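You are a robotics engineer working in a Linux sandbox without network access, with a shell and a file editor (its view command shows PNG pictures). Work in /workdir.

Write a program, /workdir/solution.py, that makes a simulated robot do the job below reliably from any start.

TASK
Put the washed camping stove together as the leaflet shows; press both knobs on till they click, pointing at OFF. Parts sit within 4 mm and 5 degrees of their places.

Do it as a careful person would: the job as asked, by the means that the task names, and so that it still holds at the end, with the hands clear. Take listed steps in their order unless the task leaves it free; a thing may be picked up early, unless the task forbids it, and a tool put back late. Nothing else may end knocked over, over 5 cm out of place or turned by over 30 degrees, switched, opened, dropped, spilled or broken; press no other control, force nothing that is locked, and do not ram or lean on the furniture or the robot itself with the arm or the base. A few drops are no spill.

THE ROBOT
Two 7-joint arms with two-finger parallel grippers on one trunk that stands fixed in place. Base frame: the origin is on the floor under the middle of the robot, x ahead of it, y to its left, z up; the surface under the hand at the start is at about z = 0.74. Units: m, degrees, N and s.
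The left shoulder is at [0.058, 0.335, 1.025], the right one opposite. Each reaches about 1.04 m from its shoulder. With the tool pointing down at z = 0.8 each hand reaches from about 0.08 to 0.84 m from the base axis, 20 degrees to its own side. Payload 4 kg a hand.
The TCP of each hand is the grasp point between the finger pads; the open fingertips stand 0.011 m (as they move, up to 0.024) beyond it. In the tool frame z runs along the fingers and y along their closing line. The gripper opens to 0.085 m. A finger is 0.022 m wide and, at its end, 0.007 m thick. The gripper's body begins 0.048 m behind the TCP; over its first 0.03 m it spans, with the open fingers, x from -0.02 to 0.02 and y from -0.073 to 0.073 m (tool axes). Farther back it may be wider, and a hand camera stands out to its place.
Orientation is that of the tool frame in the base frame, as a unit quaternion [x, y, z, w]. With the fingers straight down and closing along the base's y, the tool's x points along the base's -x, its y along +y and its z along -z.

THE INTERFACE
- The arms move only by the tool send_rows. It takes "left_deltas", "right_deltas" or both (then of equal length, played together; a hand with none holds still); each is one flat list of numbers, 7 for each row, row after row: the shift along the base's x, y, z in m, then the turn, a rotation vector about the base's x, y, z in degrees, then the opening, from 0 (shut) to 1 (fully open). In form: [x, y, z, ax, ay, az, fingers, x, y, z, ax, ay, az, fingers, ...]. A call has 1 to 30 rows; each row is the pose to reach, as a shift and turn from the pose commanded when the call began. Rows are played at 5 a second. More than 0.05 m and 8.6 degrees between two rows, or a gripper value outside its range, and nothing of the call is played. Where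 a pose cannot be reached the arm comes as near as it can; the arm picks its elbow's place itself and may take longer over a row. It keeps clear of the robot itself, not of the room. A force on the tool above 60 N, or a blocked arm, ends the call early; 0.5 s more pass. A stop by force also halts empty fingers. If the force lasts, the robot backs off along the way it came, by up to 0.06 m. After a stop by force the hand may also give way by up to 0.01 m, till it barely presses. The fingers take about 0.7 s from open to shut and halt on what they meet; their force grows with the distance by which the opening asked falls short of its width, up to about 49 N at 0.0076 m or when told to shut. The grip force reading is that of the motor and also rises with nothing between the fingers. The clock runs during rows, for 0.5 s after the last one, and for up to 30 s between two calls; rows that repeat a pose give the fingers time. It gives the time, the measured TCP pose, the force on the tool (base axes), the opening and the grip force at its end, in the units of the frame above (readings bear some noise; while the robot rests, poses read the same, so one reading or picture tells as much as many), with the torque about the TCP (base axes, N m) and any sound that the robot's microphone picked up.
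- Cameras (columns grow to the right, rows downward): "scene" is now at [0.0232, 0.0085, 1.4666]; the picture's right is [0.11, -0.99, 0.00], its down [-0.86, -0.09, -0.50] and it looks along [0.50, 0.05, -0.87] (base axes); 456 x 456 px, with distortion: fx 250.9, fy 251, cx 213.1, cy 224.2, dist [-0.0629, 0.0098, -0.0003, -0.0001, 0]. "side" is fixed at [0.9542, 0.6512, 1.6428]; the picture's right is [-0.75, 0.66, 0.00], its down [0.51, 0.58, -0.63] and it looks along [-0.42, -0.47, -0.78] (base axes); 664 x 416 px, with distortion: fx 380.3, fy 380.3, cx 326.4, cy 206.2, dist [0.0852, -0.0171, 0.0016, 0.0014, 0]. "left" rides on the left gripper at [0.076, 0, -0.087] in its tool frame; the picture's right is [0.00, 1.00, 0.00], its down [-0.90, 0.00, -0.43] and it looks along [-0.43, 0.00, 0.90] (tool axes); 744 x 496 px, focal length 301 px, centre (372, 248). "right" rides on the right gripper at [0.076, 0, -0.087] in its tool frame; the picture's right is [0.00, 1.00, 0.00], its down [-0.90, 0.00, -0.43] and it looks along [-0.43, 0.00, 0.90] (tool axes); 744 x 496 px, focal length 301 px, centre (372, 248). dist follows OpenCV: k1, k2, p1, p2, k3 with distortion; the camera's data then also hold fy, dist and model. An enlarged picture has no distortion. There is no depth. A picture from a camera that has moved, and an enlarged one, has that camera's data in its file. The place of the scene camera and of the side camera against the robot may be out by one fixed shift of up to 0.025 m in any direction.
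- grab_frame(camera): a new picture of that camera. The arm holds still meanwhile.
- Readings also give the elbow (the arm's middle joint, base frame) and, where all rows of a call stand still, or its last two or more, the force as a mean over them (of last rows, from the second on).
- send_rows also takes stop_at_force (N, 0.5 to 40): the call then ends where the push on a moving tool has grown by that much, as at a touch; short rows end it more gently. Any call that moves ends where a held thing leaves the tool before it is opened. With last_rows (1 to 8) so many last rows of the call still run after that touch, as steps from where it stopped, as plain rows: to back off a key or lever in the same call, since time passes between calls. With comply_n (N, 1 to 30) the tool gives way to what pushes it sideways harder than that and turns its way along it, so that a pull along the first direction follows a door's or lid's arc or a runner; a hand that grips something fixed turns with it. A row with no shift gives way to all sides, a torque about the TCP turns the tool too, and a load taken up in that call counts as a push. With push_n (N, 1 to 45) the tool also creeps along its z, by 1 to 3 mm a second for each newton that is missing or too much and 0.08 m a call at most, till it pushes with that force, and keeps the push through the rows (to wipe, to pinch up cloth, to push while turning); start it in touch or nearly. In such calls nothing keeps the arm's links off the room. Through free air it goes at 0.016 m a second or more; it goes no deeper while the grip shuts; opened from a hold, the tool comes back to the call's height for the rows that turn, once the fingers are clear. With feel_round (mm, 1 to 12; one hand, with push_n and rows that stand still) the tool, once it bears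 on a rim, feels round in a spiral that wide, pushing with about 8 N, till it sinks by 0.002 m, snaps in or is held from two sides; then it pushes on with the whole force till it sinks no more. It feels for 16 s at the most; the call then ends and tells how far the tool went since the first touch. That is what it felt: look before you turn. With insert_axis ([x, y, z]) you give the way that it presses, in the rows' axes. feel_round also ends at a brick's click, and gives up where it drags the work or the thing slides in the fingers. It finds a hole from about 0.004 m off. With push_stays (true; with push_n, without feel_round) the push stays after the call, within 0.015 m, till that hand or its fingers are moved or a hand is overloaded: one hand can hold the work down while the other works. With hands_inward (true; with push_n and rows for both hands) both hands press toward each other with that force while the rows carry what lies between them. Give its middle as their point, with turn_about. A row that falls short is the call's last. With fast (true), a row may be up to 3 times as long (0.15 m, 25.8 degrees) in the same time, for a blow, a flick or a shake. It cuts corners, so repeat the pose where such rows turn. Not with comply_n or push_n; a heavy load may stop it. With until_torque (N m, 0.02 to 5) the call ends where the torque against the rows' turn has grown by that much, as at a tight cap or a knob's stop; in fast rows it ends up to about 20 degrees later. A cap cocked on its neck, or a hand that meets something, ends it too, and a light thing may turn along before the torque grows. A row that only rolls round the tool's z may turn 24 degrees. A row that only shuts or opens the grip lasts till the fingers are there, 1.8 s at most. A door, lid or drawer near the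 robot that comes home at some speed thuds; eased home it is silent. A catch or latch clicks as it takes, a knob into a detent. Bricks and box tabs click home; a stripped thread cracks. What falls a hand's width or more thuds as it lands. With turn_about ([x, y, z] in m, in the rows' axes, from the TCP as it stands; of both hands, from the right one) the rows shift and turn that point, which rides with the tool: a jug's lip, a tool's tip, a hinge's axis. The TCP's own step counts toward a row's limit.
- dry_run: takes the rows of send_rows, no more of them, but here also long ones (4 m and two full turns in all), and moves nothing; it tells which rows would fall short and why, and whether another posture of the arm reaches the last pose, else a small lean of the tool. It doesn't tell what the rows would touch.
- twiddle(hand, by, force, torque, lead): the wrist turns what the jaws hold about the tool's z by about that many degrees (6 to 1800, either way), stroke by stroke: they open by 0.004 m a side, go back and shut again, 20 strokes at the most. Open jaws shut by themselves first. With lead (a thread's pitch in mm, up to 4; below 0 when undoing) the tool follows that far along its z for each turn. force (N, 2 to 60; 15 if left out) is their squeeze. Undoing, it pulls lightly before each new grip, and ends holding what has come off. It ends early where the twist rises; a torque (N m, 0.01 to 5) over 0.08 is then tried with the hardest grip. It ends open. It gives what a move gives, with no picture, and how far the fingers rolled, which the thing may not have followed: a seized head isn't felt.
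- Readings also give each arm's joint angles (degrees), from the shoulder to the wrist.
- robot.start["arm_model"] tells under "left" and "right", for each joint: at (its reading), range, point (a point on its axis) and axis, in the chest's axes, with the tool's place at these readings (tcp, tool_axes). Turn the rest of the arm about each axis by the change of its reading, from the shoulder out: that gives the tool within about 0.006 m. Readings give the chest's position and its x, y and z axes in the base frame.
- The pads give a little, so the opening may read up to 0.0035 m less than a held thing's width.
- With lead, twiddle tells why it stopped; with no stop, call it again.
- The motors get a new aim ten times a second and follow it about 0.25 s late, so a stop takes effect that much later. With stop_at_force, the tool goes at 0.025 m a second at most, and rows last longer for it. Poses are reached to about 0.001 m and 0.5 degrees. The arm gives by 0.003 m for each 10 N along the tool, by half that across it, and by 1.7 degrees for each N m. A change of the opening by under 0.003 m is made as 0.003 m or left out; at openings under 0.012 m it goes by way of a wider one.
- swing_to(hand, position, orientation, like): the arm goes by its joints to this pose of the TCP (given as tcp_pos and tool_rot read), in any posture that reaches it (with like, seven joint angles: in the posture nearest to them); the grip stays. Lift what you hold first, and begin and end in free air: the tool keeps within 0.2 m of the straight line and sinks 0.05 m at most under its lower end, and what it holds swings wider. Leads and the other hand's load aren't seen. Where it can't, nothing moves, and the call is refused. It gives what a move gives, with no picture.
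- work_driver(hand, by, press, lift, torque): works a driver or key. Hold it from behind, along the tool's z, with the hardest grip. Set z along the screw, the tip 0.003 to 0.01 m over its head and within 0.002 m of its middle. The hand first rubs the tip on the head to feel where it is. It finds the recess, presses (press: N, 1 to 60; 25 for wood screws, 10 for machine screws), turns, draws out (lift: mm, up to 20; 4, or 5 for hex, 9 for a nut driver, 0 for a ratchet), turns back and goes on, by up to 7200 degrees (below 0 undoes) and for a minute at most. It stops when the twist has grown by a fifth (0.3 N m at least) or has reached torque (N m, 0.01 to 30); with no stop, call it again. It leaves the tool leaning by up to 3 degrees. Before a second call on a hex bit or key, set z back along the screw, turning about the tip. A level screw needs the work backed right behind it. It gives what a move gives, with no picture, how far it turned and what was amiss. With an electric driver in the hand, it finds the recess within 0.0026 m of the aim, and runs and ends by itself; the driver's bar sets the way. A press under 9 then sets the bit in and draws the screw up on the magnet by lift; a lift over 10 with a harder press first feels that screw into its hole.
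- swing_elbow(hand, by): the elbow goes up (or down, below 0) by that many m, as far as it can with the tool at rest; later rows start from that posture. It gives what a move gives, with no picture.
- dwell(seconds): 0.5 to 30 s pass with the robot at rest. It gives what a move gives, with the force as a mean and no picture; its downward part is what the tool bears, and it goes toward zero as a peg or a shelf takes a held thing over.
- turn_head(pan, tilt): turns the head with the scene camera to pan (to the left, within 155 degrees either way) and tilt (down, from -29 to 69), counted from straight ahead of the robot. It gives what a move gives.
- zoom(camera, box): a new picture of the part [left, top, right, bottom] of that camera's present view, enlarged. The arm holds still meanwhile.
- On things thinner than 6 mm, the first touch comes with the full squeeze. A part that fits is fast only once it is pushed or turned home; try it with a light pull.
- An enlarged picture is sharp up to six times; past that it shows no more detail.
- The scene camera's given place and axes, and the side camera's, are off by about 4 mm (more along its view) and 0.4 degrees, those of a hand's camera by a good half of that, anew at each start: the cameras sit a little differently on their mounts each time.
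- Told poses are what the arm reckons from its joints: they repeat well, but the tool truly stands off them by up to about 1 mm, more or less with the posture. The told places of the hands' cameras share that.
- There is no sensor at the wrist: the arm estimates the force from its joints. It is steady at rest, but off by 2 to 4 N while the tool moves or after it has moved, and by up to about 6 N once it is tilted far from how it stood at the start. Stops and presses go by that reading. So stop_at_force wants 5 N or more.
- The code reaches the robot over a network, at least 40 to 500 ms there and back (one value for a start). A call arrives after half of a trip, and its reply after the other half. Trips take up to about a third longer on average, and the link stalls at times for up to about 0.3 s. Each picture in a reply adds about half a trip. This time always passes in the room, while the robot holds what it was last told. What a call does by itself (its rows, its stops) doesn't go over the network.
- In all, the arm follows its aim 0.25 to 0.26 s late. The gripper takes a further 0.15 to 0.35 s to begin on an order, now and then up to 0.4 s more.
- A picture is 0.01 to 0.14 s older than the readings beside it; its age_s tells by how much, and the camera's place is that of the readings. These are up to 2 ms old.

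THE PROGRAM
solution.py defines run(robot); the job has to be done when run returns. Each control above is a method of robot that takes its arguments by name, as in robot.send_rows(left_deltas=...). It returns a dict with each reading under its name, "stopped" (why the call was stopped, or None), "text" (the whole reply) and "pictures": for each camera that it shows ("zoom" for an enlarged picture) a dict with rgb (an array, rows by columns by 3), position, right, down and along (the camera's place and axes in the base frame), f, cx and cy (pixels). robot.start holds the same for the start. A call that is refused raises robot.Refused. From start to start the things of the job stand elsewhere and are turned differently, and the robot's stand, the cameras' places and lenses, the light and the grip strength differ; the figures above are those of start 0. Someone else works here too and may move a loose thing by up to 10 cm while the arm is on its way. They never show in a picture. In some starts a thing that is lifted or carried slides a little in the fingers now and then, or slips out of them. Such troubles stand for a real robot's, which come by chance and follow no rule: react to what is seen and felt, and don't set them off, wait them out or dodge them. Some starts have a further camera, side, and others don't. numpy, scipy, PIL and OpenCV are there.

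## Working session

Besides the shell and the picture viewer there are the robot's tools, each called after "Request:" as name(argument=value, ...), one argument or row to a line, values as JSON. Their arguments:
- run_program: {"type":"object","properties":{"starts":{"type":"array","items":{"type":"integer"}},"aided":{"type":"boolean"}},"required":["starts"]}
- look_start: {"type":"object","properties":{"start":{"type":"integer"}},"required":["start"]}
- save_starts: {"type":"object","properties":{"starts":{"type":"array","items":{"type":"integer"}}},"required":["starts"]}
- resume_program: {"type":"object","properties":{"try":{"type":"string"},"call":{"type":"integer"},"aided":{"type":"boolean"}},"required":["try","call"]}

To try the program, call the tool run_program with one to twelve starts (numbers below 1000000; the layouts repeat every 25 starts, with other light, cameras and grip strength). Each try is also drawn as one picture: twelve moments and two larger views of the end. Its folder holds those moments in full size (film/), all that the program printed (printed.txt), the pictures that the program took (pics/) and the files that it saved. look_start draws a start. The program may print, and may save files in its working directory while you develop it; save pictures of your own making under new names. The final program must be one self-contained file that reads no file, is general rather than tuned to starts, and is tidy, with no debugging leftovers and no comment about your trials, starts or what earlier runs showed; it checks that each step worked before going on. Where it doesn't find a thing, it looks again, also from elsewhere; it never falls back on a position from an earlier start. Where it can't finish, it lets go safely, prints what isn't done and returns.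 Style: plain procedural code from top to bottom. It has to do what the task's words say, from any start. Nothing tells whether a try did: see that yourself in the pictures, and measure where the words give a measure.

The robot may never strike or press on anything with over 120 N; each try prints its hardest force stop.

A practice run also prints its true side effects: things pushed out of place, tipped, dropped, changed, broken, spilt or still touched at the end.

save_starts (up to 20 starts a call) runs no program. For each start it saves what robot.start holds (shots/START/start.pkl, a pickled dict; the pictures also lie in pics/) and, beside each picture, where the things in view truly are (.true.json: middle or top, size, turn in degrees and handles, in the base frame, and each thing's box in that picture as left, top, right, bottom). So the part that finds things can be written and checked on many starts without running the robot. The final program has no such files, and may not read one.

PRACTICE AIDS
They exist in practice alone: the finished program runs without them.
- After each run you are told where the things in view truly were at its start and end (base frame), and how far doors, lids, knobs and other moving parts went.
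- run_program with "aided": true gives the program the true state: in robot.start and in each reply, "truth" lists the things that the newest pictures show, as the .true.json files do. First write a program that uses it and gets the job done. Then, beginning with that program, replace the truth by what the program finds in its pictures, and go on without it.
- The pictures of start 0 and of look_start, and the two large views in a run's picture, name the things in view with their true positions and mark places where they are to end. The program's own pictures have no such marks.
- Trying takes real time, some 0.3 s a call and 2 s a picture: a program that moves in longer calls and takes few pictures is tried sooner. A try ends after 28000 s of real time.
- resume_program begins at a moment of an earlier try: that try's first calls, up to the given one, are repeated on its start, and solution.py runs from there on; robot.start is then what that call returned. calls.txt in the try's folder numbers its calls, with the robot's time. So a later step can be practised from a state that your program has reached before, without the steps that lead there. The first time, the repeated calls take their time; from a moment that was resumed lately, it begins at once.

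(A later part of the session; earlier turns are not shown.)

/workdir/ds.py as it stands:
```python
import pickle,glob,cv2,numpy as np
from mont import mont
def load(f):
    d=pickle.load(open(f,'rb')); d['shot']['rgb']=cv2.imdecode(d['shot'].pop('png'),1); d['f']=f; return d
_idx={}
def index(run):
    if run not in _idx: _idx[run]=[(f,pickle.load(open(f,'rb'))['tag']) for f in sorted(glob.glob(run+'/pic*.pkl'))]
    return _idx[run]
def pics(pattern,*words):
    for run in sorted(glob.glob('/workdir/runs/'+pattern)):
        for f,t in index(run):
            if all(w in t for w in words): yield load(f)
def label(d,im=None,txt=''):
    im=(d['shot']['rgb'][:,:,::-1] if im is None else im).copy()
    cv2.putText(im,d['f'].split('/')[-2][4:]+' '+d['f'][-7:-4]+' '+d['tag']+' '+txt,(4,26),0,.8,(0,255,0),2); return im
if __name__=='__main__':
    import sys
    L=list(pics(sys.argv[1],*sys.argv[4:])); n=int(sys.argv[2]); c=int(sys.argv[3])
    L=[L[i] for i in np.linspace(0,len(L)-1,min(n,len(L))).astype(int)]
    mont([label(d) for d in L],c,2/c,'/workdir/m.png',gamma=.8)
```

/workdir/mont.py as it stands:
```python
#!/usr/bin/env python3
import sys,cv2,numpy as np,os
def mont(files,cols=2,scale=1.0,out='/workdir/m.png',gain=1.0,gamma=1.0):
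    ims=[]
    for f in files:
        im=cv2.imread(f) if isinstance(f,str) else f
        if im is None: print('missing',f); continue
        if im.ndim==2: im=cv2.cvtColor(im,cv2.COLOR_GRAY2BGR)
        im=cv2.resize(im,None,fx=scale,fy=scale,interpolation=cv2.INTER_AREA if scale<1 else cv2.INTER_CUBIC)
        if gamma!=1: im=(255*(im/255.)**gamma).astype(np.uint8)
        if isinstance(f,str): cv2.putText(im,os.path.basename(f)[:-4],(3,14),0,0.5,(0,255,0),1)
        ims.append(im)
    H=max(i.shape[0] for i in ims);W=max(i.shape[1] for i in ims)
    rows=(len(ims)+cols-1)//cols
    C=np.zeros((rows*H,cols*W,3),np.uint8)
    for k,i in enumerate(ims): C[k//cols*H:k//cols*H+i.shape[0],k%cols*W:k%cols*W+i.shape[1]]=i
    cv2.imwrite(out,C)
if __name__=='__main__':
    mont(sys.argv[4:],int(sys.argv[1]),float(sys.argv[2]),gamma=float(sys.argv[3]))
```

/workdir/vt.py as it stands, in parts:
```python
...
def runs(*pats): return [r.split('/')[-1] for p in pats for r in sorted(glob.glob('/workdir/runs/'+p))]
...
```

Request:
run_program(
  starts=[200,201,202,203,204,205,206,207,208,209,210,211],
  aided=true,
)

```text
start 200: the program ran to its end; ended at 606 s after 365 calls; force stops 0; side effects: none; picture: runs/034_start200/film.png
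truly, at the start (base frame, m): drip ring middle [0.552, 0.363, 0.747], turned -95.0 degrees; large burner body middle [0.404, 0.31, 0.75], turned 148.0 degrees; large flame ring middle [0.458, 0.156, 0.748], turned -81.0 degrees; large burner cap middle [0.461, 0.53, 0.747], turned -128.0 degrees; pan support middle [0.717, 0.344, 0.768], turned -176.0 degrees; wind shield middle [0.75, 0.474, 0.786], turned -82.0 degrees; drip ring middle [0.498, -0.318, 0.747], turned -3.0 degrees; small burner body middle [0.479, -0.119, 0.75], turned -24.0 degrees; small flame ring middle [0.412, -0.05, 0.748], turned -4.0 degrees; small burner cap middle [0.539, -0.437, 0.747], turned 28.0 degrees; pan support middle [0.695, -0.25, 0.768], turned -70.0 degrees; wind shield middle [0.792, -0.402, 0.786], turned -112.0 degrees; stove knob middle [0.444, 0.078, 0.75], turned -54.0 degrees; stove knob middle [0.492, 0.005, 0.75], turned -142.0 degrees; camping stove middle [0.658, 0.05, 0.781], turned -90.0 degrees
truly, at the end (base frame, m): drip ring middle [0.675, 0.144, 0.805], turned -102.0 degrees; large burner body middle [0.675, 0.145, 0.813], turned 128.0 degrees; large flame ring middle [0.675, 0.144, 0.825], turned -81.0 degrees; large burner cap middle [0.676, 0.144, 0.835], turned -179.0 degrees; pan support middle [0.675, 0.144, 0.826], turned -180.0 degrees; wind shield middle [0.664, 0.237, 0.841], turned -90.0 degrees; drip ring middle [0.674, -0.044, 0.805], turned 27.0 degrees; small burner body middle [0.675, -0.045, 0.813], turned -25.0 degrees; small flame ring middle [0.675, -0.045, 0.825], turned -34.0 degrees; small burner cap middle [0.676, -0.044, 0.835], turned 58.0 degrees; pan support middle [0.676, -0.045, 0.826], turned 0.0 degrees; wind shield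 middle [0.665, -0.136, 0.84], turned -90.0 degrees; stove knob middle [0.57, 0.082, 0.811], turned -91.0 degrees; stove knob middle [0.57, 0.018, 0.811], turned -90.0 degrees
The stove is put together.
JOINTS [-28.7   0.1 -16.8  44.6 -17.2  20.6 -68.8] [ 44.7  57.4  39.1 133.2  14.4  81.8  64.7]
END t=606 cpu=27

start 201: the program ran to its end; ended at 529 s after 355 calls; force stops 0; side effects: none; picture: runs/034_start201/film.png
truly, at the start (base frame, m): drip ring middle [0.632, 0.402, 0.747], turned -89.0 degrees; large burner body middle [0.563, 0.283, 0.75], turned -87.0 degrees; large flame ring middle [0.577, 0.206, 0.748], turned -94.0 degrees; large burner cap middle [0.613, 0.625, 0.747], turned -128.0 degrees; pan support middle [0.891, 0.411, 0.768], turned -10.0 degrees; wind shield middle [0.648, 0.493, 0.786], turned -90.0 degrees; drip ring middle [0.602, -0.218, 0.747], turned -77.0 degrees; small burner body middle [0.571, -0.082, 0.75], turned -50.0 degrees; small flame ring middle [0.524, 0.038, 0.748], turned 106.0 degrees; small burner cap middle [0.574, -0.387, 0.747], turned -180.0 degrees; pan support middle [0.795, -0.2, 0.768], turned -70.0 degrees; wind shield middle [0.749, -0.334, 0.786], turned -83.0 degrees; stove knob middle [0.607, 0.129, 0.75], turned 173.0 degrees; stove knob middle [0.59, 0.069, 0.75], turned -8.0 degrees; shield stand middle [0.648, 0.493, 0.755], turned -90.0 degrees; camping stove middle [0.758, 0.1, 0.781], turned -90.0 degrees
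truly, at the end (base frame, m): drip ring middle [0.775, 0.194, 0.805], turned -139.0 degrees; large burner body middle [0.774, 0.194, 0.813], turned -96.0 degrees; large flame ring middle [0.775, 0.194, 0.825], turned -93.0 degrees; large burner cap middle [0.776, 0.194, 0.835], turned -169.0 degrees; pan support middle [0.775, 0.194, 0.826], turned -90.0 degrees; wind shield middle [0.765, 0.286, 0.84], turned -90.0 degrees; drip ring middle [0.774, 0.005, 0.805], turned -118.0 degrees; small burner body middle [0.774, 0.004, 0.813], turned -20.0 degrees; small flame ring middle [0.775, 0.005, 0.825], turned 126.0 degrees; small burner cap middle [0.775, 0.005, 0.835], turned -138.0 degrees; pan support middle [0.776, 0.005, 0.826], turned 0.0 degrees; wind shield middle [0.765, -0.086, 0.84], turned -90.0 degrees; stove knob middle [0.67, 0.132, 0.811], turned -90.0 degrees; stove knob middle [0.67, 0.068, 0.811], turned -89.0 degrees; shield stand middle [0.648, 0.493, 0.755], turned -90.0 degrees
The stove is put together.
JOINTS [ -34.1    4.6  -25.5   27.3  -24.4    4.9 -102.7] [ 37.9  66.2  45.2 132.3  17.4  85.5  63.7]
END t=529 cpu=29

start 202: the program ran to its end; ended at 575 s after 362 calls; force stops 0; side effects: none; picture: runs/034_start202/film.png
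truly, at the start (base frame, m): drip ring middle [0.621, 0.336, 0.747], turned -92.0 degrees; large burner body middle [0.485, -0.112, 0.75], turned -101.0 degrees; large flame ring middle [0.41, 0.168, 0.748], turned 65.0 degrees; large burner cap middle [0.511, 0.463, 0.747], turned -69.0 degrees; pan support middle [0.789, 0.31, 0.768], turned -99.0 degrees; wind shield middle [0.657, 0.467, 0.786], turned -67.0 degrees; drip ring middle [0.524, -0.324, 0.747], turned -171.0 degrees; small burner body middle [0.434, -0.183, 0.75], turned -86.0 degrees; small flame ring middle [0.417, 0.015, 0.748], turned 122.0 degrees; small burner cap middle [0.517, -0.552, 0.747], turned 42.0 degrees; pan support middle [0.695, -0.3, 0.768], turned -70.0 degrees; wind shield middle [0.575, -0.455, 0.786], turned -102.0 degrees; stove knob middle [0.5, 0.056, 0.75], turned 123.0 degrees; stove knob middle [0.494, -0.041, 0.75], turned -63.0 degrees; camping stove middle [0.657, 0.0, 0.781], turned -90.0 degrees; shield stand middle [0.575, -0.455, 0.755], turned -102.0 degrees
truly, at the end (base frame, m): drip ring middle [0.674, 0.094, 0.805], turned -111.0 degrees; large burner body middle [0.674, 0.094, 0.813], turned -141.0 degrees; large flame ring middle [0.675, 0.094, 0.825], turned 74.0 degrees; large burner cap middle [0.675, 0.095, 0.835], turned -109.0 degrees; pan support middle [0.675, 0.094, 0.826], turned 180.0 degrees; wind shield middle [0.664, 0.186, 0.84], turned -90.0 degrees; drip ring middle [0.675, -0.095, 0.805], turned -150.0 degrees; small burner body middle [0.674, -0.095, 0.813], turned -86.0 degrees; small flame ring middle [0.675, -0.094, 0.825], turned 102.0 degrees; small burner cap middle [0.675, -0.093, 0.835], turned 92.0 degrees; pan support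 middle [0.675, -0.094, 0.826], turned 0.0 degrees; wind shield middle [0.664, -0.186, 0.84], turned -90.0 degrees; stove knob middle [0.57, 0.032, 0.811], turned -90.0 degrees; stove knob middle [0.57, -0.032, 0.811], turned -90.0 degrees; shield stand middle [0.575, -0.455, 0.755], turned -102.0 degrees; shield stand middle [0.657, 0.467, 0.755], turned -67.0 degrees
The stove is put together.
JOINTS [-57.5  -2.1 -51.2  40.7  -9.2  15.5 -79.7] [ 36.3  62.6  30.2 128.5  38.6  88.4 113.8]
END t=575 cpu=29

start 203: the program ran to its end; ended at 640 s after 358 calls; force stops 0; side effects: none; picture: runs/034_start203/film.png
truly, at the start (base frame, m): drip ring middle [0.556, 0.225, 0.747], turned -91.0 degrees; large burner body middle [0.515, 0.09, 0.75], turned -90.0 degrees; large flame ring middle [0.517, 0.011, 0.748], turned -106.0 degrees; large burner cap middle [0.488, 0.357, 0.747], turned -146.0 degrees; pan support middle [0.76, 0.197, 0.768], turned -167.0 degrees; wind shield middle [0.746, 0.358, 0.786], turned -66.0 degrees; drip ring middle [0.621, -0.437, 0.747], turned -28.0 degrees; small burner body middle [0.464, -0.356, 0.75], turned 111.0 degrees; small flame ring middle [0.536, -0.267, 0.748], turned -73.0 degrees; small burner cap middle [0.58, -0.577, 0.747], turned -149.0 degrees; pan support middle [0.837, -0.403, 0.768], turned 75.0 degrees; wind shield middle [0.776, -0.565, 0.786], turned -82.0 degrees; stove knob middle [0.493, -0.072, 0.75], turned 123.0 degrees; stove knob middle [0.554, -0.081, 0.75], turned -174.0 degrees; shield stand middle [0.776, -0.565, 0.755], turned -82.0 degrees; camping stove middle [0.707, -0.1, 0.781], turned -90.0 degrees
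truly, at the end (base frame, m): drip ring middle [0.725, -0.005, 0.805], turned -62.0 degrees; large burner body middle [0.724, -0.005, 0.813], turned -105.0 degrees; large flame ring middle [0.725, -0.005, 0.825], turned -126.0 degrees; large burner cap middle [0.725, -0.005, 0.835], turned -176.0 degrees; pan support middle [0.725, -0.005, 0.826], turned 180.0 degrees; wind shield middle [0.713, 0.086, 0.84], turned -90.0 degrees; drip ring middle [0.725, -0.194, 0.805], turned 1.0 degrees; small burner body middle [0.725, -0.195, 0.813], turned 121.0 degrees; small flame ring middle [0.725, -0.195, 0.825], turned -73.0 degrees; small burner cap middle [0.726, -0.195, 0.835], turned -109.0 degrees; pan support middle [0.726, -0.195, 0.826], turned 90.0 degrees; wind shield middle [0.714, -0.286, 0.84], turned -90.0 degrees; stove knob middle [0.62, -0.068, 0.811], turned -90.0 degrees; stove knob middle [0.62, -0.132, 0.811], turned -89.0 degrees
The stove is put together.
JOINTS [ -42.3  -16.3  -30.2   38.9  -36.8    3.1 -101. ] [ 76.6  61.5 103.7 127.7  34.5  81.4  91.9]
END t=640 cpu=24

start 204: the program ran to its end; ended at 566 s after 354 calls; force stops 0; side effects: none; picture: runs/034_start204/film.png
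truly, at the start (base frame, m): drip ring middle [0.509, 0.323, 0.747], turned 13.0 degrees; large burner body middle [0.449, 0.183, 0.75], turned -88.0 degrees; large flame ring middle [0.471, 0.085, 0.748], turned 0.0 degrees; large burner cap middle [0.53, 0.527, 0.747], turned 150.0 degrees; pan support middle [0.695, 0.297, 0.768], turned 176.0 degrees; wind shield middle [0.67, 0.428, 0.786], turned -91.0 degrees; drip ring middle [0.568, -0.296, 0.747], turned -114.0 degrees; small burner body middle [0.436, -0.198, 0.75], turned -95.0 degrees; small flame ring middle [0.464, -0.125, 0.748], turned -111.0 degrees; small burner cap middle [0.432, -0.377, 0.747], turned 1.0 degrees; pan support middle [0.764, -0.304, 0.768], turned -93.0 degrees; wind shield middle [0.721, -0.458, 0.786], turned -110.0 degrees; stove knob middle [0.475, 0.014, 0.75], turned -62.0 degrees; stove knob middle [0.469, -0.057, 0.75], turned 30.0 degrees; shield stand middle [0.67, 0.428, 0.755], turned -91.0 degrees; camping stove middle [0.657, 0.0, 0.781], turned -90.0 degrees
truly, at the end (base frame, m): drip ring middle [0.675, 0.094, 0.805], turned -7.0 degrees; large burner body middle [0.674, 0.094, 0.813], turned -88.0 degrees; large flame ring middle [0.675, 0.094, 0.825], turned 10.0 degrees; large burner cap middle [0.676, 0.095, 0.835], turned 109.0 degrees; pan support middle [0.675, 0.094, 0.826], turned 90.0 degrees; wind shield middle [0.665, 0.186, 0.84], turned -90.0 degrees; drip ring middle [0.675, -0.094, 0.805], turned -114.0 degrees; small burner body middle [0.675, -0.095, 0.813], turned -95.0 degrees; small flame ring middle [0.675, -0.095, 0.825], turned -120.0 degrees; small burner cap middle [0.676, -0.094, 0.835], turned 31.0 degrees; pan support middle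 [0.676, -0.095, 0.826], turned -90.0 degrees; wind shield middle [0.664, -0.186, 0.84], turned -90.0 degrees; stove knob middle [0.57, 0.032, 0.811], turned -89.0 degrees; stove knob middle [0.57, -0.032, 0.811], turned -90.0 degrees
The stove is put together.
JOINTS [-32.4   5.  -18.   39.3 -12.8  24.6 -57.8] [ 43.   59.3  34.  119.9  17.7  89.4  63.3]
END t=566 cpu=17

start 205: the program ran to its end; ended at 733 s after 433 calls; force stops 0; side effects: none; picture: runs/034_start205/film.png
truly, at the start (base frame, m): drip ring middle [0.419, 0.391, 0.747], turned 61.0 degrees; large burner body middle [0.472, 0.227, 0.75], turned -105.0 degrees; large flame ring middle [0.434, 0.061, 0.748], turned -85.0 degrees; large burner cap middle [0.57, 0.517, 0.747], turned -42.0 degrees; pan support middle [0.659, 0.252, 0.768], turned -111.0 degrees; wind shield middle [0.641, 0.395, 0.786], turned -90.0 degrees; drip ring middle [0.452, -0.347, 0.747], turned -64.0 degrees; small burner body middle [0.506, -0.596, 0.75], turned 152.0 degrees; small flame ring middle [0.4, -0.148, 0.748], turned -94.0 degrees; small burner cap middle [0.717, -0.564, 0.747], turned -9.0 degrees; pan support middle [0.645, -0.35, 0.768], turned -70.0 degrees; wind shield middle [0.582, -0.476, 0.786], turned -88.0 degrees; stove knob middle [0.396, -0.019, 0.75], turned 29.0 degrees; stove knob middle [0.432, -0.08, 0.75], turned -34.0 degrees; camping stove middle [0.607, -0.05, 0.781], turned -90.0 degrees; shield stand middle [0.582, -0.476, 0.755], turned -88.0 degrees
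truly, at the end (base frame, m): drip ring middle [0.624, 0.046, 0.805], turned 1.0 degrees; large burner body middle [0.624, 0.045, 0.813], turned -108.0 degrees; large flame ring middle [0.625, 0.045, 0.825], turned -96.0 degrees; large burner cap middle [0.625, 0.045, 0.835], turned -92.0 degrees; pan support middle [0.625, 0.046, 0.826], turned 180.0 degrees; wind shield middle [0.614, 0.136, 0.84], turned -90.0 degrees; drip ring middle [0.624, -0.145, 0.805], turned -44.0 degrees; small burner body middle [0.624, -0.145, 0.813], turned -158.0 degrees; small flame ring middle [0.625, -0.144, 0.825], turned -106.0 degrees; small burner cap middle [0.626, -0.144, 0.835], turned 31.0 degrees; pan support middle [0.625, -0.144, 0.826], turned 0.0 degrees; wind shield middle [0.615, -0.236, 0.84], turned -90.0 degrees; stove knob middle [0.52, -0.018, 0.811], turned -90.0 degrees; stove knob middle [0.52, -0.082, 0.811], turned -90.0 degrees; shield stand middle [0.582, -0.475, 0.755], turned -88.0 degrees
The stove is put together.
JOINTS [-37.7  -3.4 -58.3  46.1 -26.6 -30.  -37.7] [ 57.7  87.6  44.6 133.2  58.7 101.3  91.5]
END t=733 cpu=47

start 206: the program ran to its end; ended at 596 s after 320 calls; force stops 0; side effects: none; picture: runs/034_start206/film.png
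truly, at the start (base frame, m): drip ring middle [0.485, 0.294, 0.747], turned -91.0 degrees; large burner body middle [0.489, 0.189, 0.75], turned -96.0 degrees; large flame ring middle [0.443, 0.104, 0.748], turned -90.0 degrees; large burner cap middle [0.491, 0.428, 0.747], turned -67.0 degrees; pan support middle [0.695, 0.3, 0.768], turned -110.0 degrees; wind shield middle [0.684, 0.458, 0.786], turned -93.0 degrees; drip ring middle [0.475, -0.281, 0.747], turned 14.0 degrees; small burner body middle [0.595, -0.481, 0.75], turned 95.0 degrees; small flame ring middle [0.488, -0.142, 0.748], turned 120.0 degrees; small burner cap middle [0.44, -0.442, 0.747], turned 137.0 degrees; pan support middle [0.695, -0.3, 0.768], turned -70.0 degrees; wind shield middle [0.754, -0.451, 0.786], turned -77.0 degrees; stove knob middle [0.467, 0.038, 0.75], turned 154.0 degrees; stove knob middle [0.498, -0.075, 0.75], turned -76.0 degrees; camping stove middle [0.657, 0.0, 0.781], turned -90.0 degrees; shield stand middle [0.684, 0.458, 0.755], turned -93.0 degrees
truly, at the end (base frame, m): drip ring middle [0.674, 0.094, 0.805], turned -90.0 degrees; large burner body middle [0.675, 0.095, 0.813], turned -96.0 degrees; large flame ring middle [0.675, 0.094, 0.825], turned -80.0 degrees; large burner cap middle [0.675, 0.094, 0.835], turned -97.0 degrees; pan support middle [0.675, 0.094, 0.826], turned 180.0 degrees; wind shield middle [0.665, 0.186, 0.84], turned -90.0 degrees; drip ring middle [0.674, -0.095, 0.805], turned 22.0 degrees; small burner body middle [0.674, -0.095, 0.813], turned 136.0 degrees; small flame ring middle [0.674, -0.094, 0.825], turned 124.0 degrees; small burner cap middle [0.675, -0.094, 0.835], turned 177.0 degrees; pan support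 middle [0.674, -0.094, 0.826], turned 0.0 degrees; wind shield middle [0.664, -0.186, 0.84], turned -90.0 degrees; stove knob middle [0.57, 0.032, 0.811], turned -90.0 degrees; stove knob middle [0.57, -0.032, 0.811], turned -90.0 degrees
The stove is put together.
JOINTS [-27.5   5.3 -24.   39.8 -12.   25.2 -51.9] [ 38.5  59.4  29.2 116.8  20.5  89.7  60.5]
END t=596 cpu=17

start 207: the program ran to its end; ended at 611 s after 351 calls; force stops 0; side effects: none; picture: runs/034_start207/film.png
truly, at the start (base frame, m): drip ring middle [0.48, 0.343, 0.747], turned -109.0 degrees; large burner body middle [0.534, 0.154, 0.75], turned -88.0 degrees; large flame ring middle [0.473, 0.002, 0.748], turned -110.0 degrees; large burner cap middle [0.646, 0.434, 0.747], turned -135.0 degrees; pan support middle [0.695, 0.2, 0.768], turned -110.0 degrees; wind shield middle [0.655, 0.325, 0.786], turned -90.0 degrees; drip ring middle [0.531, -0.386, 0.747], turned -88.0 degrees; small burner body middle [0.423, -0.361, 0.75], turned 50.0 degrees; small flame ring middle [0.486, -0.278, 0.748], turned -98.0 degrees; small burner cap middle [0.411, -0.458, 0.747], turned -64.0 degrees; pan support middle [0.695, -0.4, 0.768], turned -70.0 degrees; wind shield middle [0.71, -0.56, 0.786], turned -70.0 degrees; stove knob middle [0.442, -0.077, 0.75], turned 99.0 degrees; stove knob middle [0.475, -0.184, 0.75], turned 145.0 degrees; camping stove middle [0.657, -0.1, 0.781], turned -90.0 degrees; shield stand middle [0.655, 0.325, 0.755], turned -90.0 degrees
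truly, at the end (base frame, m): drip ring middle [0.674, -0.006, 0.805], turned -159.0 degrees; large burner body middle [0.674, -0.006, 0.813], turned -101.0 degrees; large flame ring middle [0.675, -0.006, 0.825], turned -120.0 degrees; large burner cap middle [0.674, -0.006, 0.835], turned -176.0 degrees; pan support middle [0.674, -0.007, 0.826], turned -180.0 degrees; wind shield middle [0.664, 0.087, 0.841], turned -90.0 degrees; drip ring middle [0.675, -0.194, 0.805], turned -81.0 degrees; small burner body middle [0.674, -0.195, 0.813], turned 60.0 degrees; small flame ring middle [0.675, -0.194, 0.825], turned -97.0 degrees; small burner cap middle [0.675, -0.194, 0.835], turned -34.0 degrees; pan support middle [0.675, -0.194, 0.826], turned 0.0 degrees; wind shield middle [0.664, -0.286, 0.84], turned -90.0 degrees; stove knob middle [0.57, -0.068, 0.811], turned -90.0 degrees; stove knob middle [0.57, -0.132, 0.811], turned -90.0 degrees
The stove is put together.
JOINTS [-42.3   5.  -34.2  33.1 -10.8   7.2 -78.4] [ 48.3  60.5  32.8 123.4  27.3  88.6  77.1]
END t=611 cpu=24

start 208: the program ran to its end; ended at 631 s after 328 calls; force stops 0; side effects: none; picture: runs/034_start208/film.png
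truly, at the start (base frame, m): drip ring middle [0.558, 0.352, 0.747], turned 77.0 degrees; large burner body middle [0.503, 0.237, 0.75], turned -97.0 degrees; large flame ring middle [0.494, 0.153, 0.748], turned -94.0 degrees; large burner cap middle [0.562, 0.6, 0.747], turned -86.0 degrees; pan support middle [0.798, 0.336, 0.768], turned -180.0 degrees; wind shield middle [0.63, 0.493, 0.786], turned -99.0 degrees; drip ring middle [0.517, -0.317, 0.747], turned 25.0 degrees; small burner body middle [0.585, -0.479, 0.75], turned 174.0 degrees; small flame ring middle [0.547, -0.141, 0.748], turned -128.0 degrees; small burner cap middle [0.464, -0.155, 0.747], turned -76.0 degrees; pan support middle [0.742, -0.253, 0.768], turned -69.0 degrees; wind shield middle [0.705, -0.375, 0.786], turned -90.0 degrees; stove knob middle [0.528, 0.065, 0.75], turned -105.0 degrees; stove knob middle [0.523, 0.0, 0.75], turned 91.0 degrees; camping stove middle [0.708, 0.05, 0.781], turned -90.0 degrees; shield stand middle [0.63, 0.493, 0.755], turned -99.0 degrees
truly, at the end (base frame, m): drip ring middle [0.725, 0.144, 0.805], turned 47.0 degrees; large burner body middle [0.724, 0.145, 0.813], turned -107.0 degrees; large flame ring middle [0.724, 0.144, 0.825], turned -95.0 degrees; large burner cap middle [0.724, 0.144, 0.835], turned -136.0 degrees; pan support middle [0.725, 0.144, 0.826], turned -180.0 degrees; wind shield middle [0.715, 0.236, 0.84], turned -90.0 degrees; drip ring middle [0.725, -0.045, 0.805], turned 86.0 degrees; small burner body middle [0.724, -0.045, 0.813], turned -145.0 degrees; small flame ring middle [0.725, -0.044, 0.825], turned -128.0 degrees; small burner cap middle [0.725, -0.044, 0.835], turned -76.0 degrees; pan support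 middle [0.725, -0.044, 0.826], turned 0.0 degrees; wind shield middle [0.715, -0.136, 0.84], turned -90.0 degrees; stove knob middle [0.62, 0.082, 0.811], turned -90.0 degrees; stove knob middle [0.62, 0.018, 0.811], turned -90.0 degrees; shield stand middle [0.63, 0.493, 0.755], turned -99.0 degrees
The stove is put together.
JOINTS [-53.1   4.7 -41.5  36.7 -36.8  14.6 -87.9] [ 47.2  61.7  59.2 118.7  33.1  88.2  79.2]
END t=631 cpu=17

start 209: the program ran to its end; ended at 592 s after 376 calls; force stops 0; side effects: none; picture: runs/034_start209/film.png
truly, at the start (base frame, m): drip ring middle [0.555, 0.175, 0.747], turned -91.0 degrees; large burner body middle [0.403, 0.107, 0.75], turned 130.0 degrees; large flame ring middle [0.47, -0.007, 0.748], turned -81.0 degrees; large burner cap middle [0.602, 0.454, 0.747], turned -61.0 degrees; pan support middle [0.726, 0.207, 0.768], turned -97.0 degrees; wind shield middle [0.623, 0.328, 0.786], turned -93.0 degrees; drip ring middle [0.491, -0.389, 0.747], turned 103.0 degrees; small burner body middle [0.423, -0.276, 0.75], turned 153.0 degrees; small flame ring middle [0.471, -0.201, 0.748], turned -95.0 degrees; small burner cap middle [0.548, -0.505, 0.747], turned -59.0 degrees; pan support middle [0.695, -0.4, 0.768], turned -70.0 degrees; wind shield middle [0.72, -0.546, 0.786], turned -90.0 degrees; stove knob middle [0.457, -0.089, 0.75], turned 99.0 degrees; stove knob middle [0.426, -0.141, 0.75], turned 173.0 degrees; camping stove middle [0.657, -0.1, 0.781], turned -90.0 degrees; shield stand middle [0.623, 0.328, 0.755], turned -93.0 degrees
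truly, at the end (base frame, m): drip ring middle [0.675, -0.006, 0.805], turned -121.0 degrees; large burner body middle [0.674, -0.005, 0.813], turned 140.0 degrees; large flame ring middle [0.675, -0.006, 0.825], turned -95.0 degrees; large burner cap middle [0.676, -0.006, 0.835], turned -104.0 degrees; pan support middle [0.675, -0.006, 0.826], turned -90.0 degrees; wind shield middle [0.665, 0.086, 0.84], turned -90.0 degrees; drip ring middle [0.675, -0.195, 0.805], turned 121.0 degrees; small burner body middle [0.675, -0.195, 0.813], turned 153.0 degrees; small flame ring middle [0.675, -0.195, 0.825], turned -105.0 degrees; small burner cap middle [0.676, -0.195, 0.835], turned -24.0 degrees; pan support middle [0.676, -0.195, 0.826], turned 0.0 degrees; wind shield middle [0.664, -0.286, 0.84], turned -90.0 degrees; stove knob middle [0.57, -0.068, 0.811], turned -90.0 degrees; stove knob middle [0.57, -0.132, 0.811], turned -89.0 degrees
The stove is put together.
JOINTS [-60.6   0.2 -54.6  33.3 -18.6  10.2 -75.4] [ 51.6  61.6  38.  134.7  33.   88.8  76.3]
END t=592 cpu=27

start 210: the program ran to its end; ended at 539 s after 353 calls; force stops 0; side effects: none; picture: runs/034_start210/film.png
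truly, at the start (base frame, m): drip ring middle [0.589, 0.245, 0.747], turned -97.0 degrees; large burner body middle [0.523, 0.367, 0.75], turned -73.0 degrees; large flame ring middle [0.505, 0.07, 0.748], turned -126.0 degrees; large burner cap middle [0.573, 0.488, 0.747], turned -59.0 degrees; pan support middle [0.795, 0.27, 0.768], turned 175.0 degrees; wind shield middle [0.705, 0.375, 0.786], turned -90.0 degrees; drip ring middle [0.504, -0.371, 0.747], turned -92.0 degrees; small burner body middle [0.625, -0.541, 0.75], turned 16.0 degrees; small flame ring middle [0.547, -0.18, 0.748], turned -29.0 degrees; small burner cap middle [0.549, -0.6, 0.747], turned -6.0 degrees; pan support middle [0.923, -0.357, 0.768], turned 167.0 degrees; wind shield middle [0.677, -0.429, 0.786], turned -111.0 degrees; stove knob middle [0.531, -0.034, 0.75], turned 106.0 degrees; stove knob middle [0.503, -0.104, 0.75], turned 43.0 degrees; shield stand middle [0.677, -0.429, 0.755], turned -111.0 degrees; camping stove middle [0.707, -0.05, 0.781], turned -90.0 degrees
truly, at the end (base frame, m): drip ring middle [0.725, 0.045, 0.805], turned -148.0 degrees; large burner body middle [0.724, 0.045, 0.813], turned -94.0 degrees; large flame ring middle [0.723, 0.045, 0.825], turned -116.0 degrees; large burner cap middle [0.723, 0.045, 0.835], turned -99.0 degrees; pan support middle [0.724, 0.043, 0.826], turned 90.0 degrees; wind shield middle [0.715, 0.136, 0.84], turned -90.0 degrees; drip ring middle [0.725, -0.144, 0.805], turned -62.0 degrees; small burner body middle [0.724, -0.145, 0.813], turned 58.0 degrees; small flame ring middle [0.725, -0.144, 0.825], turned -28.0 degrees; small burner cap middle [0.725, -0.144, 0.835], turned 48.0 degrees; pan support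 middle [0.726, -0.144, 0.826], turned 180.0 degrees; wind shield middle [0.714, -0.236, 0.84], turned -90.0 degrees; stove knob middle [0.62, -0.018, 0.811], turned -90.0 degrees; stove knob middle [0.62, -0.082, 0.811], turned -90.0 degrees
The stove is put together.
JOINTS [-40.5   5.4 -30.7  35.8 -22.6  16.8 -61.1] [ 40.6  69.   31.6 114.1  24.6  86.3  85.5]
END t=538 cpu=18

start 211: the program ran to its end; ended at 539 s after 340 calls; force stops 0; side effects: none; picture: runs/034_start211/film.png
truly, at the start (base frame, m): drip ring middle [0.548, 0.323, 0.747], turned 75.0 degrees; large burner body middle [0.515, 0.19, 0.75], turned -90.0 degrees; large flame ring middle [0.524, 0.112, 0.748], turned -96.0 degrees; large burner cap middle [0.552, 0.481, 0.747], turned -12.0 degrees; pan support middle [0.745, 0.3, 0.768], turned -110.0 degrees; wind shield middle [0.714, 0.461, 0.786], turned -75.0 degrees; drip ring middle [0.605, -0.309, 0.747], turned -89.0 degrees; small burner body middle [0.48, -0.247, 0.75], turned -96.0 degrees; small flame ring middle [0.526, -0.14, 0.748], turned -28.0 degrees; small burner cap middle [0.564, -0.443, 0.747], turned -99.0 degrees; pan support middle [0.747, -0.32, 0.768], turned 91.0 degrees; wind shield middle [0.811, -0.458, 0.786], turned -87.0 degrees; stove knob middle [0.493, 0.034, 0.75], turned -23.0 degrees; stove knob middle [0.526, -0.074, 0.75], turned 25.0 degrees; shield stand middle [0.714, 0.461, 0.755], turned -75.0 degrees; camping stove middle [0.707, 0.0, 0.781], turned -90.0 degrees
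truly, at the end (base frame, m): drip ring middle [0.724, 0.094, 0.805], turned 35.0 degrees; large burner body middle [0.725, 0.095, 0.813], turned -80.0 degrees; large flame ring middle [0.724, 0.095, 0.825], turned -86.0 degrees; large burner cap middle [0.724, 0.094, 0.835], turned -52.0 degrees; pan support middle [0.725, 0.095, 0.826], turned 180.0 degrees; wind shield middle [0.713, 0.186, 0.84], turned -90.0 degrees; drip ring middle [0.724, -0.094, 0.805], turned -59.0 degrees; small burner body middle [0.724, -0.094, 0.813], turned -86.0 degrees; small flame ring middle [0.724, -0.094, 0.825], turned -39.0 degrees; small burner cap middle [0.724, -0.094, 0.835], turned -69.0 degrees; pan support middle [0.724, -0.095, 0.826], turned 180.0 degrees; wind shield middle [0.714, -0.186, 0.84], turned -90.0 degrees; stove knob middle [0.62, 0.032, 0.811], turned -89.0 degrees; stove knob middle [0.62, -0.032, 0.811], turned -90.0 degrees
The stove is put together.
JOINTS [-36.9   5.1 -27.   42.7 -14.5  12.8 -57.6] [ 37.3  59.4  35.3 120.8  22.2  81.9  75.7]
END t=539 cpu=17
```

```bash
cd /workdir; python3 rep.py '034*' | cut -c1-150
```

```text
##### 034_start200 ['END t=606 cpu=27']
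   drl STOPPED row 5 (left hand): left the tool 45.1 [('left', ([541., 307., 866.]))]
   drl found #017 dr [551. 354.]; dr [ 498. -316.]; lbb [403. 309.]; sbb [ 47
   drl tumbled drip ring err [-0.8 -0.3  1. ] tilt 0.1/0
   drl confirm #019 q0.99 stands [-123.  304.  -59.] err [-1.3 -0.7 -0.6] tilt 0.0/0
   sbbr The small burner body (right): it is not where it was
   sbbr found #035 sbb [ 459. -208.]; lfr [457. 155.]; sfr [411. -50.]; lbc [4
   sbbr tumbled small burner body err [-0.1  1.8 -0.1] tilt 2.7/0
   sbbr confirm #037 q0.92 stands [-214. -260.  -58.] err [0.3 1.  0.2] tilt 0.0/0
   wsr check wind_shield #085 q0.92 ok [ 0.3  0.2 -3.5 -3.1  0.1 -0.2] err [-0.8 -0.9 -4.1] yaw -0.2 tilt 1.7/3
   wsr JOINTS [-28.7   0.1 -16.8  44.6 -17.2  20.6 -68.8] [ 44.7  57.4  39.1 133.2  14.4  81.8  64.7]
##### 034_start201 ['END t=529 cpu=29']
   lbbl The large burner body (left): it is not where it was
   lbbl found #025 lbb [600. 328.]; sbb [571. -82.]; lfr [578. 206.]; sfr [524
   lbbl tumbled large burner body err [ 1.  -0.3 -1.6] tilt 3.1/0
   lbbl confirm #027 q0.92 stands [-175.  229.  -58.] err [0.5 0.1 0.2] tilt 0.0/0
   sbcr [heard: thud ('thud') at 246.1 in travel]
   sbcr STOPPED row 8 (right hand): left the tool 246.1 [('right', ([ 638., -219.,  891.]))]
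   sbcr found #051 sbc [ 623. -258.]; ps [892. 411.]; ps [ 795. -200.]; k [607
   sbcr tumbled small burner cap err [ 0.6 -0.7 -0.9] tilt 5.2/0
   sbcr confirm #053 q0.98 stands [-152. -358.  -58.] err [ 0.1 -0.1  0.5] tilt 0.0/0
   wsr JOINTS [ -34.1    4.6  -25.5   27.3  -24.4    4.9 -102.7] [ 37.9  66.2  45.2 132.3  17.4  85.5  63.7]
##### 034_start202 ['END t=575 cpu=29']
   lfrl The large flame ring (left): it is not where it was
   lfrl found #033 lfr [446. 109.]; sfr [416.  14.]; lbc [510. 462.]; sbc [ 51
   lfrl tumbled large flame ring err [ 0.3 -1.3 -1.4] tilt 8.9/0
   lfrl confirm #035 q0.85 stands [-228.  111.  -58.] err [-0.2  0.3  0.1] tilt 0.0/0
   psl STOPPED row 5 (left hand): left the tool 308.1 [('left', ([746., 279., 907.]))]
   psl found #055 ps [781. 306.]; ps [ 695. -301.]; k [499.  56.]; k [495. -4
   psl tumbled pan support err [ 0.7 -0.3  0. ] yaw 0.7 tilt 1.1/0
   psl confirm #057 q0.92 stands [107. 307. -57.] err [ 0.2 -0.3  0.9] yaw 0.5 tilt 0.0/0
   wsr JOINTS [-57.5  -2.1 -51.2  40.7  -9.2  15.5 -79.7] [ 36.3  62.6  30.2 128.5  38.6  88.4 113.8]
##### 034_start203 ['END t=640 cpu=24']
   drr SWING right [76.5, -16.3, 103.7, 99.9, 16.2, 76.5, -11.2] -> [-42.3, 7.2, -2.0, 98.2, 0.3, 74.7, 5.2]
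   lbbl The large burner body (left): it is not where it was
   lbbl found #025 lbb [547. 139.]; sbb [ 463. -357.]; lfr [516.  12.]; sfr [
   lbbl tumbled large burner body err [ 0.2 -0.1 -2.1] tilt 0.8/0
   lbbl confirm #027 q0.92 stands [-176.  240.  -58.] err [ 0.   0.3 -0.2] tilt 0.0/0
   sbcr down in put_on_seat True [ 0.2 -0.1  2.9] F [0.5, 0.2, 1.4]
   kl down in put_on_seat True [0.1 0.3 8.5] F [-0.7, -1.0, 2.0]
   wsl check wind_shield #076 q0.91 ok [-3.3  0.1 -0.1  0.2 -0.2  0.1] err [-3.2 -0.4  0.4] yaw 0.1 tilt 0.3/0
   wsr JOINTS [ -42.3  -16.3  -30.2   38.9  -36.8    3.1 -101. ] [ 76.6  61.5 103.7 127.7  34.5  81.4  91.9]
##### 034_start204 ['END t=566 cpu=17']
   lbcl down in put_on_seat True [-0.1 -0.3  3.1] F [1.4, 0.5, -0.2]
   sbcr hand #045 q0.93 w 42.5 [-0.  -0.  -6.3  0.3 -0.3  0.1] err [-0.4  0.2 -0.2] tilt 0.1/0
   kl down in put_on_seat True [-0.   0.7  8.3] F [-0.6, -0.1, 2.9]
   kr down in put_on_seat True [-0.  -0.1  8.3] F [-1.5, -0.3, 2.5]
   wsr check wind_shield #084 q0.89 ok [ 0.3  0.  -3.4  1.5  0.   0. ] err [ 0.3 -0.3 -3.5] yaw 0.1 tilt 0.3/0
   wsr JOINTS [-32.4   5.  -18.   39.3 -12.8  24.6 -57.8] [ 43.   59.3  34.  119.9  17.7  89.4  63.3]
##### 034_start205 ['END t=733 cpu=47']
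   lbbl The large burner body (left): it is not where it was
   lbbl found #025 lbb [394. 168.]; sbb [ 507. -597.]; lfr [435.  61.]; sfr [
   lbbl tumbled large burner body err [-1.   0.  -1.3] tilt 1.6/0
   lbbl confirm #027 q0.92 stands [-230.  219.  -58.] err [-1.   0.1  0.1] tilt 0.0/0
   kl [heard: thud ('thud') at 367.6 in travel]
   kl STOPPED row 6 (right hand): left the tool 367.6 [('right', ([410., -19., 908.]))]
   kl found #063 k MISSING; k [434. -81.]; ws [640. 401.]; ws [ 584. -476.]
   kl tumbled knob err [ 1.   0.2 -0.1] yaw 1.1 tilt 178.2/180
   kl confirm #065 q0.75 stray [-222.   84.  -37.] err [-0.6  0.8 -0.3] yaw -85.0 tilt 180.0/180
   == knob (left) t=390 ('right', 'lean 35', 'cost 30.3') TILT 180 goal 75
   kl down in put_on_table True [ 0.9 -0.2 -2.3] F [-1.1, 1.2, 1.5]
   kl found #068 k [437. 312.]; k [434. -81.]; ws [640. 401.]; ws [ 584. -47
   kl tumbled knob err [-0.8  0.  -0.3] yaw -89.5 tilt 89.9/90
   kl confirm #070 q0.77 stray [-190.  347.  -40.] err [-1.1  0.8  1.6] yaw -91.6 tilt 91.8/90
   == knob (left) t=456 ('left', 'lean 0', 'cost 12.6') TILT 92 goal 40
   kl low #070 q0.55 err [-1.1  0.8  1.6] yaw -91.6 tilt 91.8/90
   kl found #073 k [434. 284.]; k [434. -81.]; ws [640. 401.]; ws [ 584. -47
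   kl tumbled knob err [0.3 0.5 0.8] yaw 82.4 tilt 2.6/0
   kl confirm #075 q0.96 stands [-190.  334.  -58.] err [-0.8  0.1  0.5] yaw -0.4 tilt 0.0/0
   kr [heard: thud ('thud') at 568.0 in travel]
   kr STOPPED row 8 (right hand): left the tool 568.0 [('right', ([453., -68., 907.]))]
   kr found #084 k [423. -69.]; ws [640. 401.]; ws [ 584. -476.]
   kr tumbled knob err [ 0.1 -0.8  0.6] yaw 15.6 tilt 6.2/0
   kr confirm #086 q0.95 stands [-199.  -19.  -58.] err [ 1.4 -0.6  0.5] yaw 0.3 tilt 0.0/0
   wsr JOINTS [-37.7  -3.4 -58.3  46.1 -26.6 -30.  -37.7] [ 57.7  87.6  44.6 133.2  58.7 101.3  91.5]
##### 034_start206 ['END t=596 cpu=17']
   wsr JOINTS [-27.5   5.3 -24.   39.8 -12.   25.2 -51.9] [ 38.5  59.4  29.2 116.8  20.5  89.7  60.5]
##### 034_start207 ['END t=611 cpu=24']
   lbcl hand #039 q0.89 w 58.8 [-0.7 -0.1 -2.4 -0.  -0.5  0.5] err [-0.6  0.9  0.9] tilt 0.5/0
   psl STOPPED row 5 (left hand): left the tool 307.8 [('left', ([649., 178., 891.]))]
   psl found #049 ps [692. 199.]; ps [ 694. -400.]; k [441. -77.]; k [ 475. -
   psl tumbled pan support err [-0.7  0.7  1.5] yaw 0.0 tilt 0.7/0
   psl confirm #051 q0.92 stands [ 19. 299. -58.] err [-1.1  0.6 -0.2] yaw 0.2 tilt 0.0/0
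   wsr JOINTS [-42.3   5.  -34.2  33.1 -10.8   7.2 -78.4] [ 48.3  60.5  32.8 123.4  27.3  88.6  77.1]
##### 034_start208 ['END t=631 cpu=17']
   wsr JOINTS [-53.1   4.7 -41.5  36.7 -36.8  14.6 -87.9] [ 47.2  61.7  59.2 118.7  33.1  88.2  79.2]
##### 034_start209 ['END t=592 cpu=27']
   drr The drip ring (right): it is not where it was
   drr found #021 dr [ 555. -411.]; lbb [402. 106.]; sbb [ 423. -276.]; lfr [
   drr tumbled drip ring err [ 1.2 -0.4 -1.1] tilt 2.3/0
   drr confirm #023 q0.99 stands [-118. -311.  -58.] err [ 0.2 -0.5  0.1] tilt 0.0/0
   sbcr STOPPED row 5 (right hand): left the tool 267.6 [('right', ([ 547., -504.,  866.]))]
   sbcr found #051 sbc [ 553. -488.]; ps [726. 206.]; ps [ 694. -401.]; k [456
   sbcr tumbled small burner cap err [ 0.4  0.3 -1.7] tilt 2.4/0
   sbcr confirm #053 q0.96 stands [-121. -387.  -58.] err [-0.3  0.6  0.5] tilt 0.0/0
   sbcr hand #055 q0.95 w 43.2 [-0.1  0.1 -2.3  0.2  0.3 -0.2] err [-1.1 -0.4  0.2] tilt 0.8/0
   psl hand #059 q0.86 w 4.8 [-0.2  4.2 -3.9  4.5  0.2  0. ] err [-0.5 -0.4  0.1] yaw 0.1 tilt 4.0/4
   kl down in put_on_seat True [ 0.3 -0.2  8.3] F [-0.5, -0.3, -0.7]
   wsl check wind_shield #080 q0.92 ok [ 0.7  0.3 -3.2  1.2 -0.2 -0.3] err [-0.6 -1.3 -2.7] yaw -0.2 tilt 1.2/0
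   wsr check wind_shield #087 q0.93 ok [ 0.7  0.3  0.4 -0.5 -0.3 -0.2] err [-0.2 -0.7 -2.3] yaw -0.4 tilt 0.9/0
   wsr JOINTS [-60.6   0.2 -54.6  33.3 -18.6  10.2 -75.4] [ 51.6  61.6  38.  134.7  33.   88.8  76.3]
##### 034_start210 ['END t=538 cpu=18']
   sbcr down in put_on_seat True [ 0.1 -0.2  2.9] F [-0.8, -0.8, 0.0]
   == pan support (right) t=297 ('right', 'lean 35', 'cost 10.1') 
   wsr JOINTS [-40.5   5.4 -30.7  35.8 -22.6  16.8 -61.1] [ 40.6  69.   31.6 114.1  24.6  86.3  85.5]
##### 034_start211 ['END t=539 cpu=17']
   kl down in put_on_seat True [0.3 0.2 7.4] F [-0.4, -2.0, 1.9]
   wsr check pan_support #073 q0.86 ok [-0.2  0.1 -0.8  0.   0.1 -0.1] err [-1.4 -0.1 -2.3] yaw -0.1 tilt 0.3/0
   wsr check large_burner_cap #076 q0.90 ok [-0.1  0.  -1.5 -0.   0.2  0. ] err [-0.9  0.2 -2.9] tilt 0.4/0
   wsr JOINTS [-36.9   5.1 -27.   42.7 -14.5  12.8 -57.6] [ 37.3  59.4  35.3 120.8  22.2  81.9  75.7]
```

```bash
cd /workdir; cat > /tmp/t.py <<'E'
import sys; sys.path.insert(0,'/workdir')
from vt import *
ims=[]
for run in runs('034*')[:12:2]:
    D=list(ds.pics(run,'overview'))[:12]
    d=D[7]; im=d['shot']['rgb'][:,:,::-1]
    ims.append(cv2.resize(im[0:250,100:500],None,fx=1.3,fy=1.3,interpolation=cv2.INTER_CUBIC))
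cv2.imwrite('/workdir/m.png',np.vstack([np.hstack(ims[:3]),np.hstack(ims[3:])]))
E
python3 /tmp/t.py; ls runs | head -8; ls runs/001*/pics | head -30
```

```text
003_start0
004_start0
005_start0
006_start0
007_start1
008_start0
008_start1
008_start15ls: cannot access 'runs/001*/pics': No such file or directory
```

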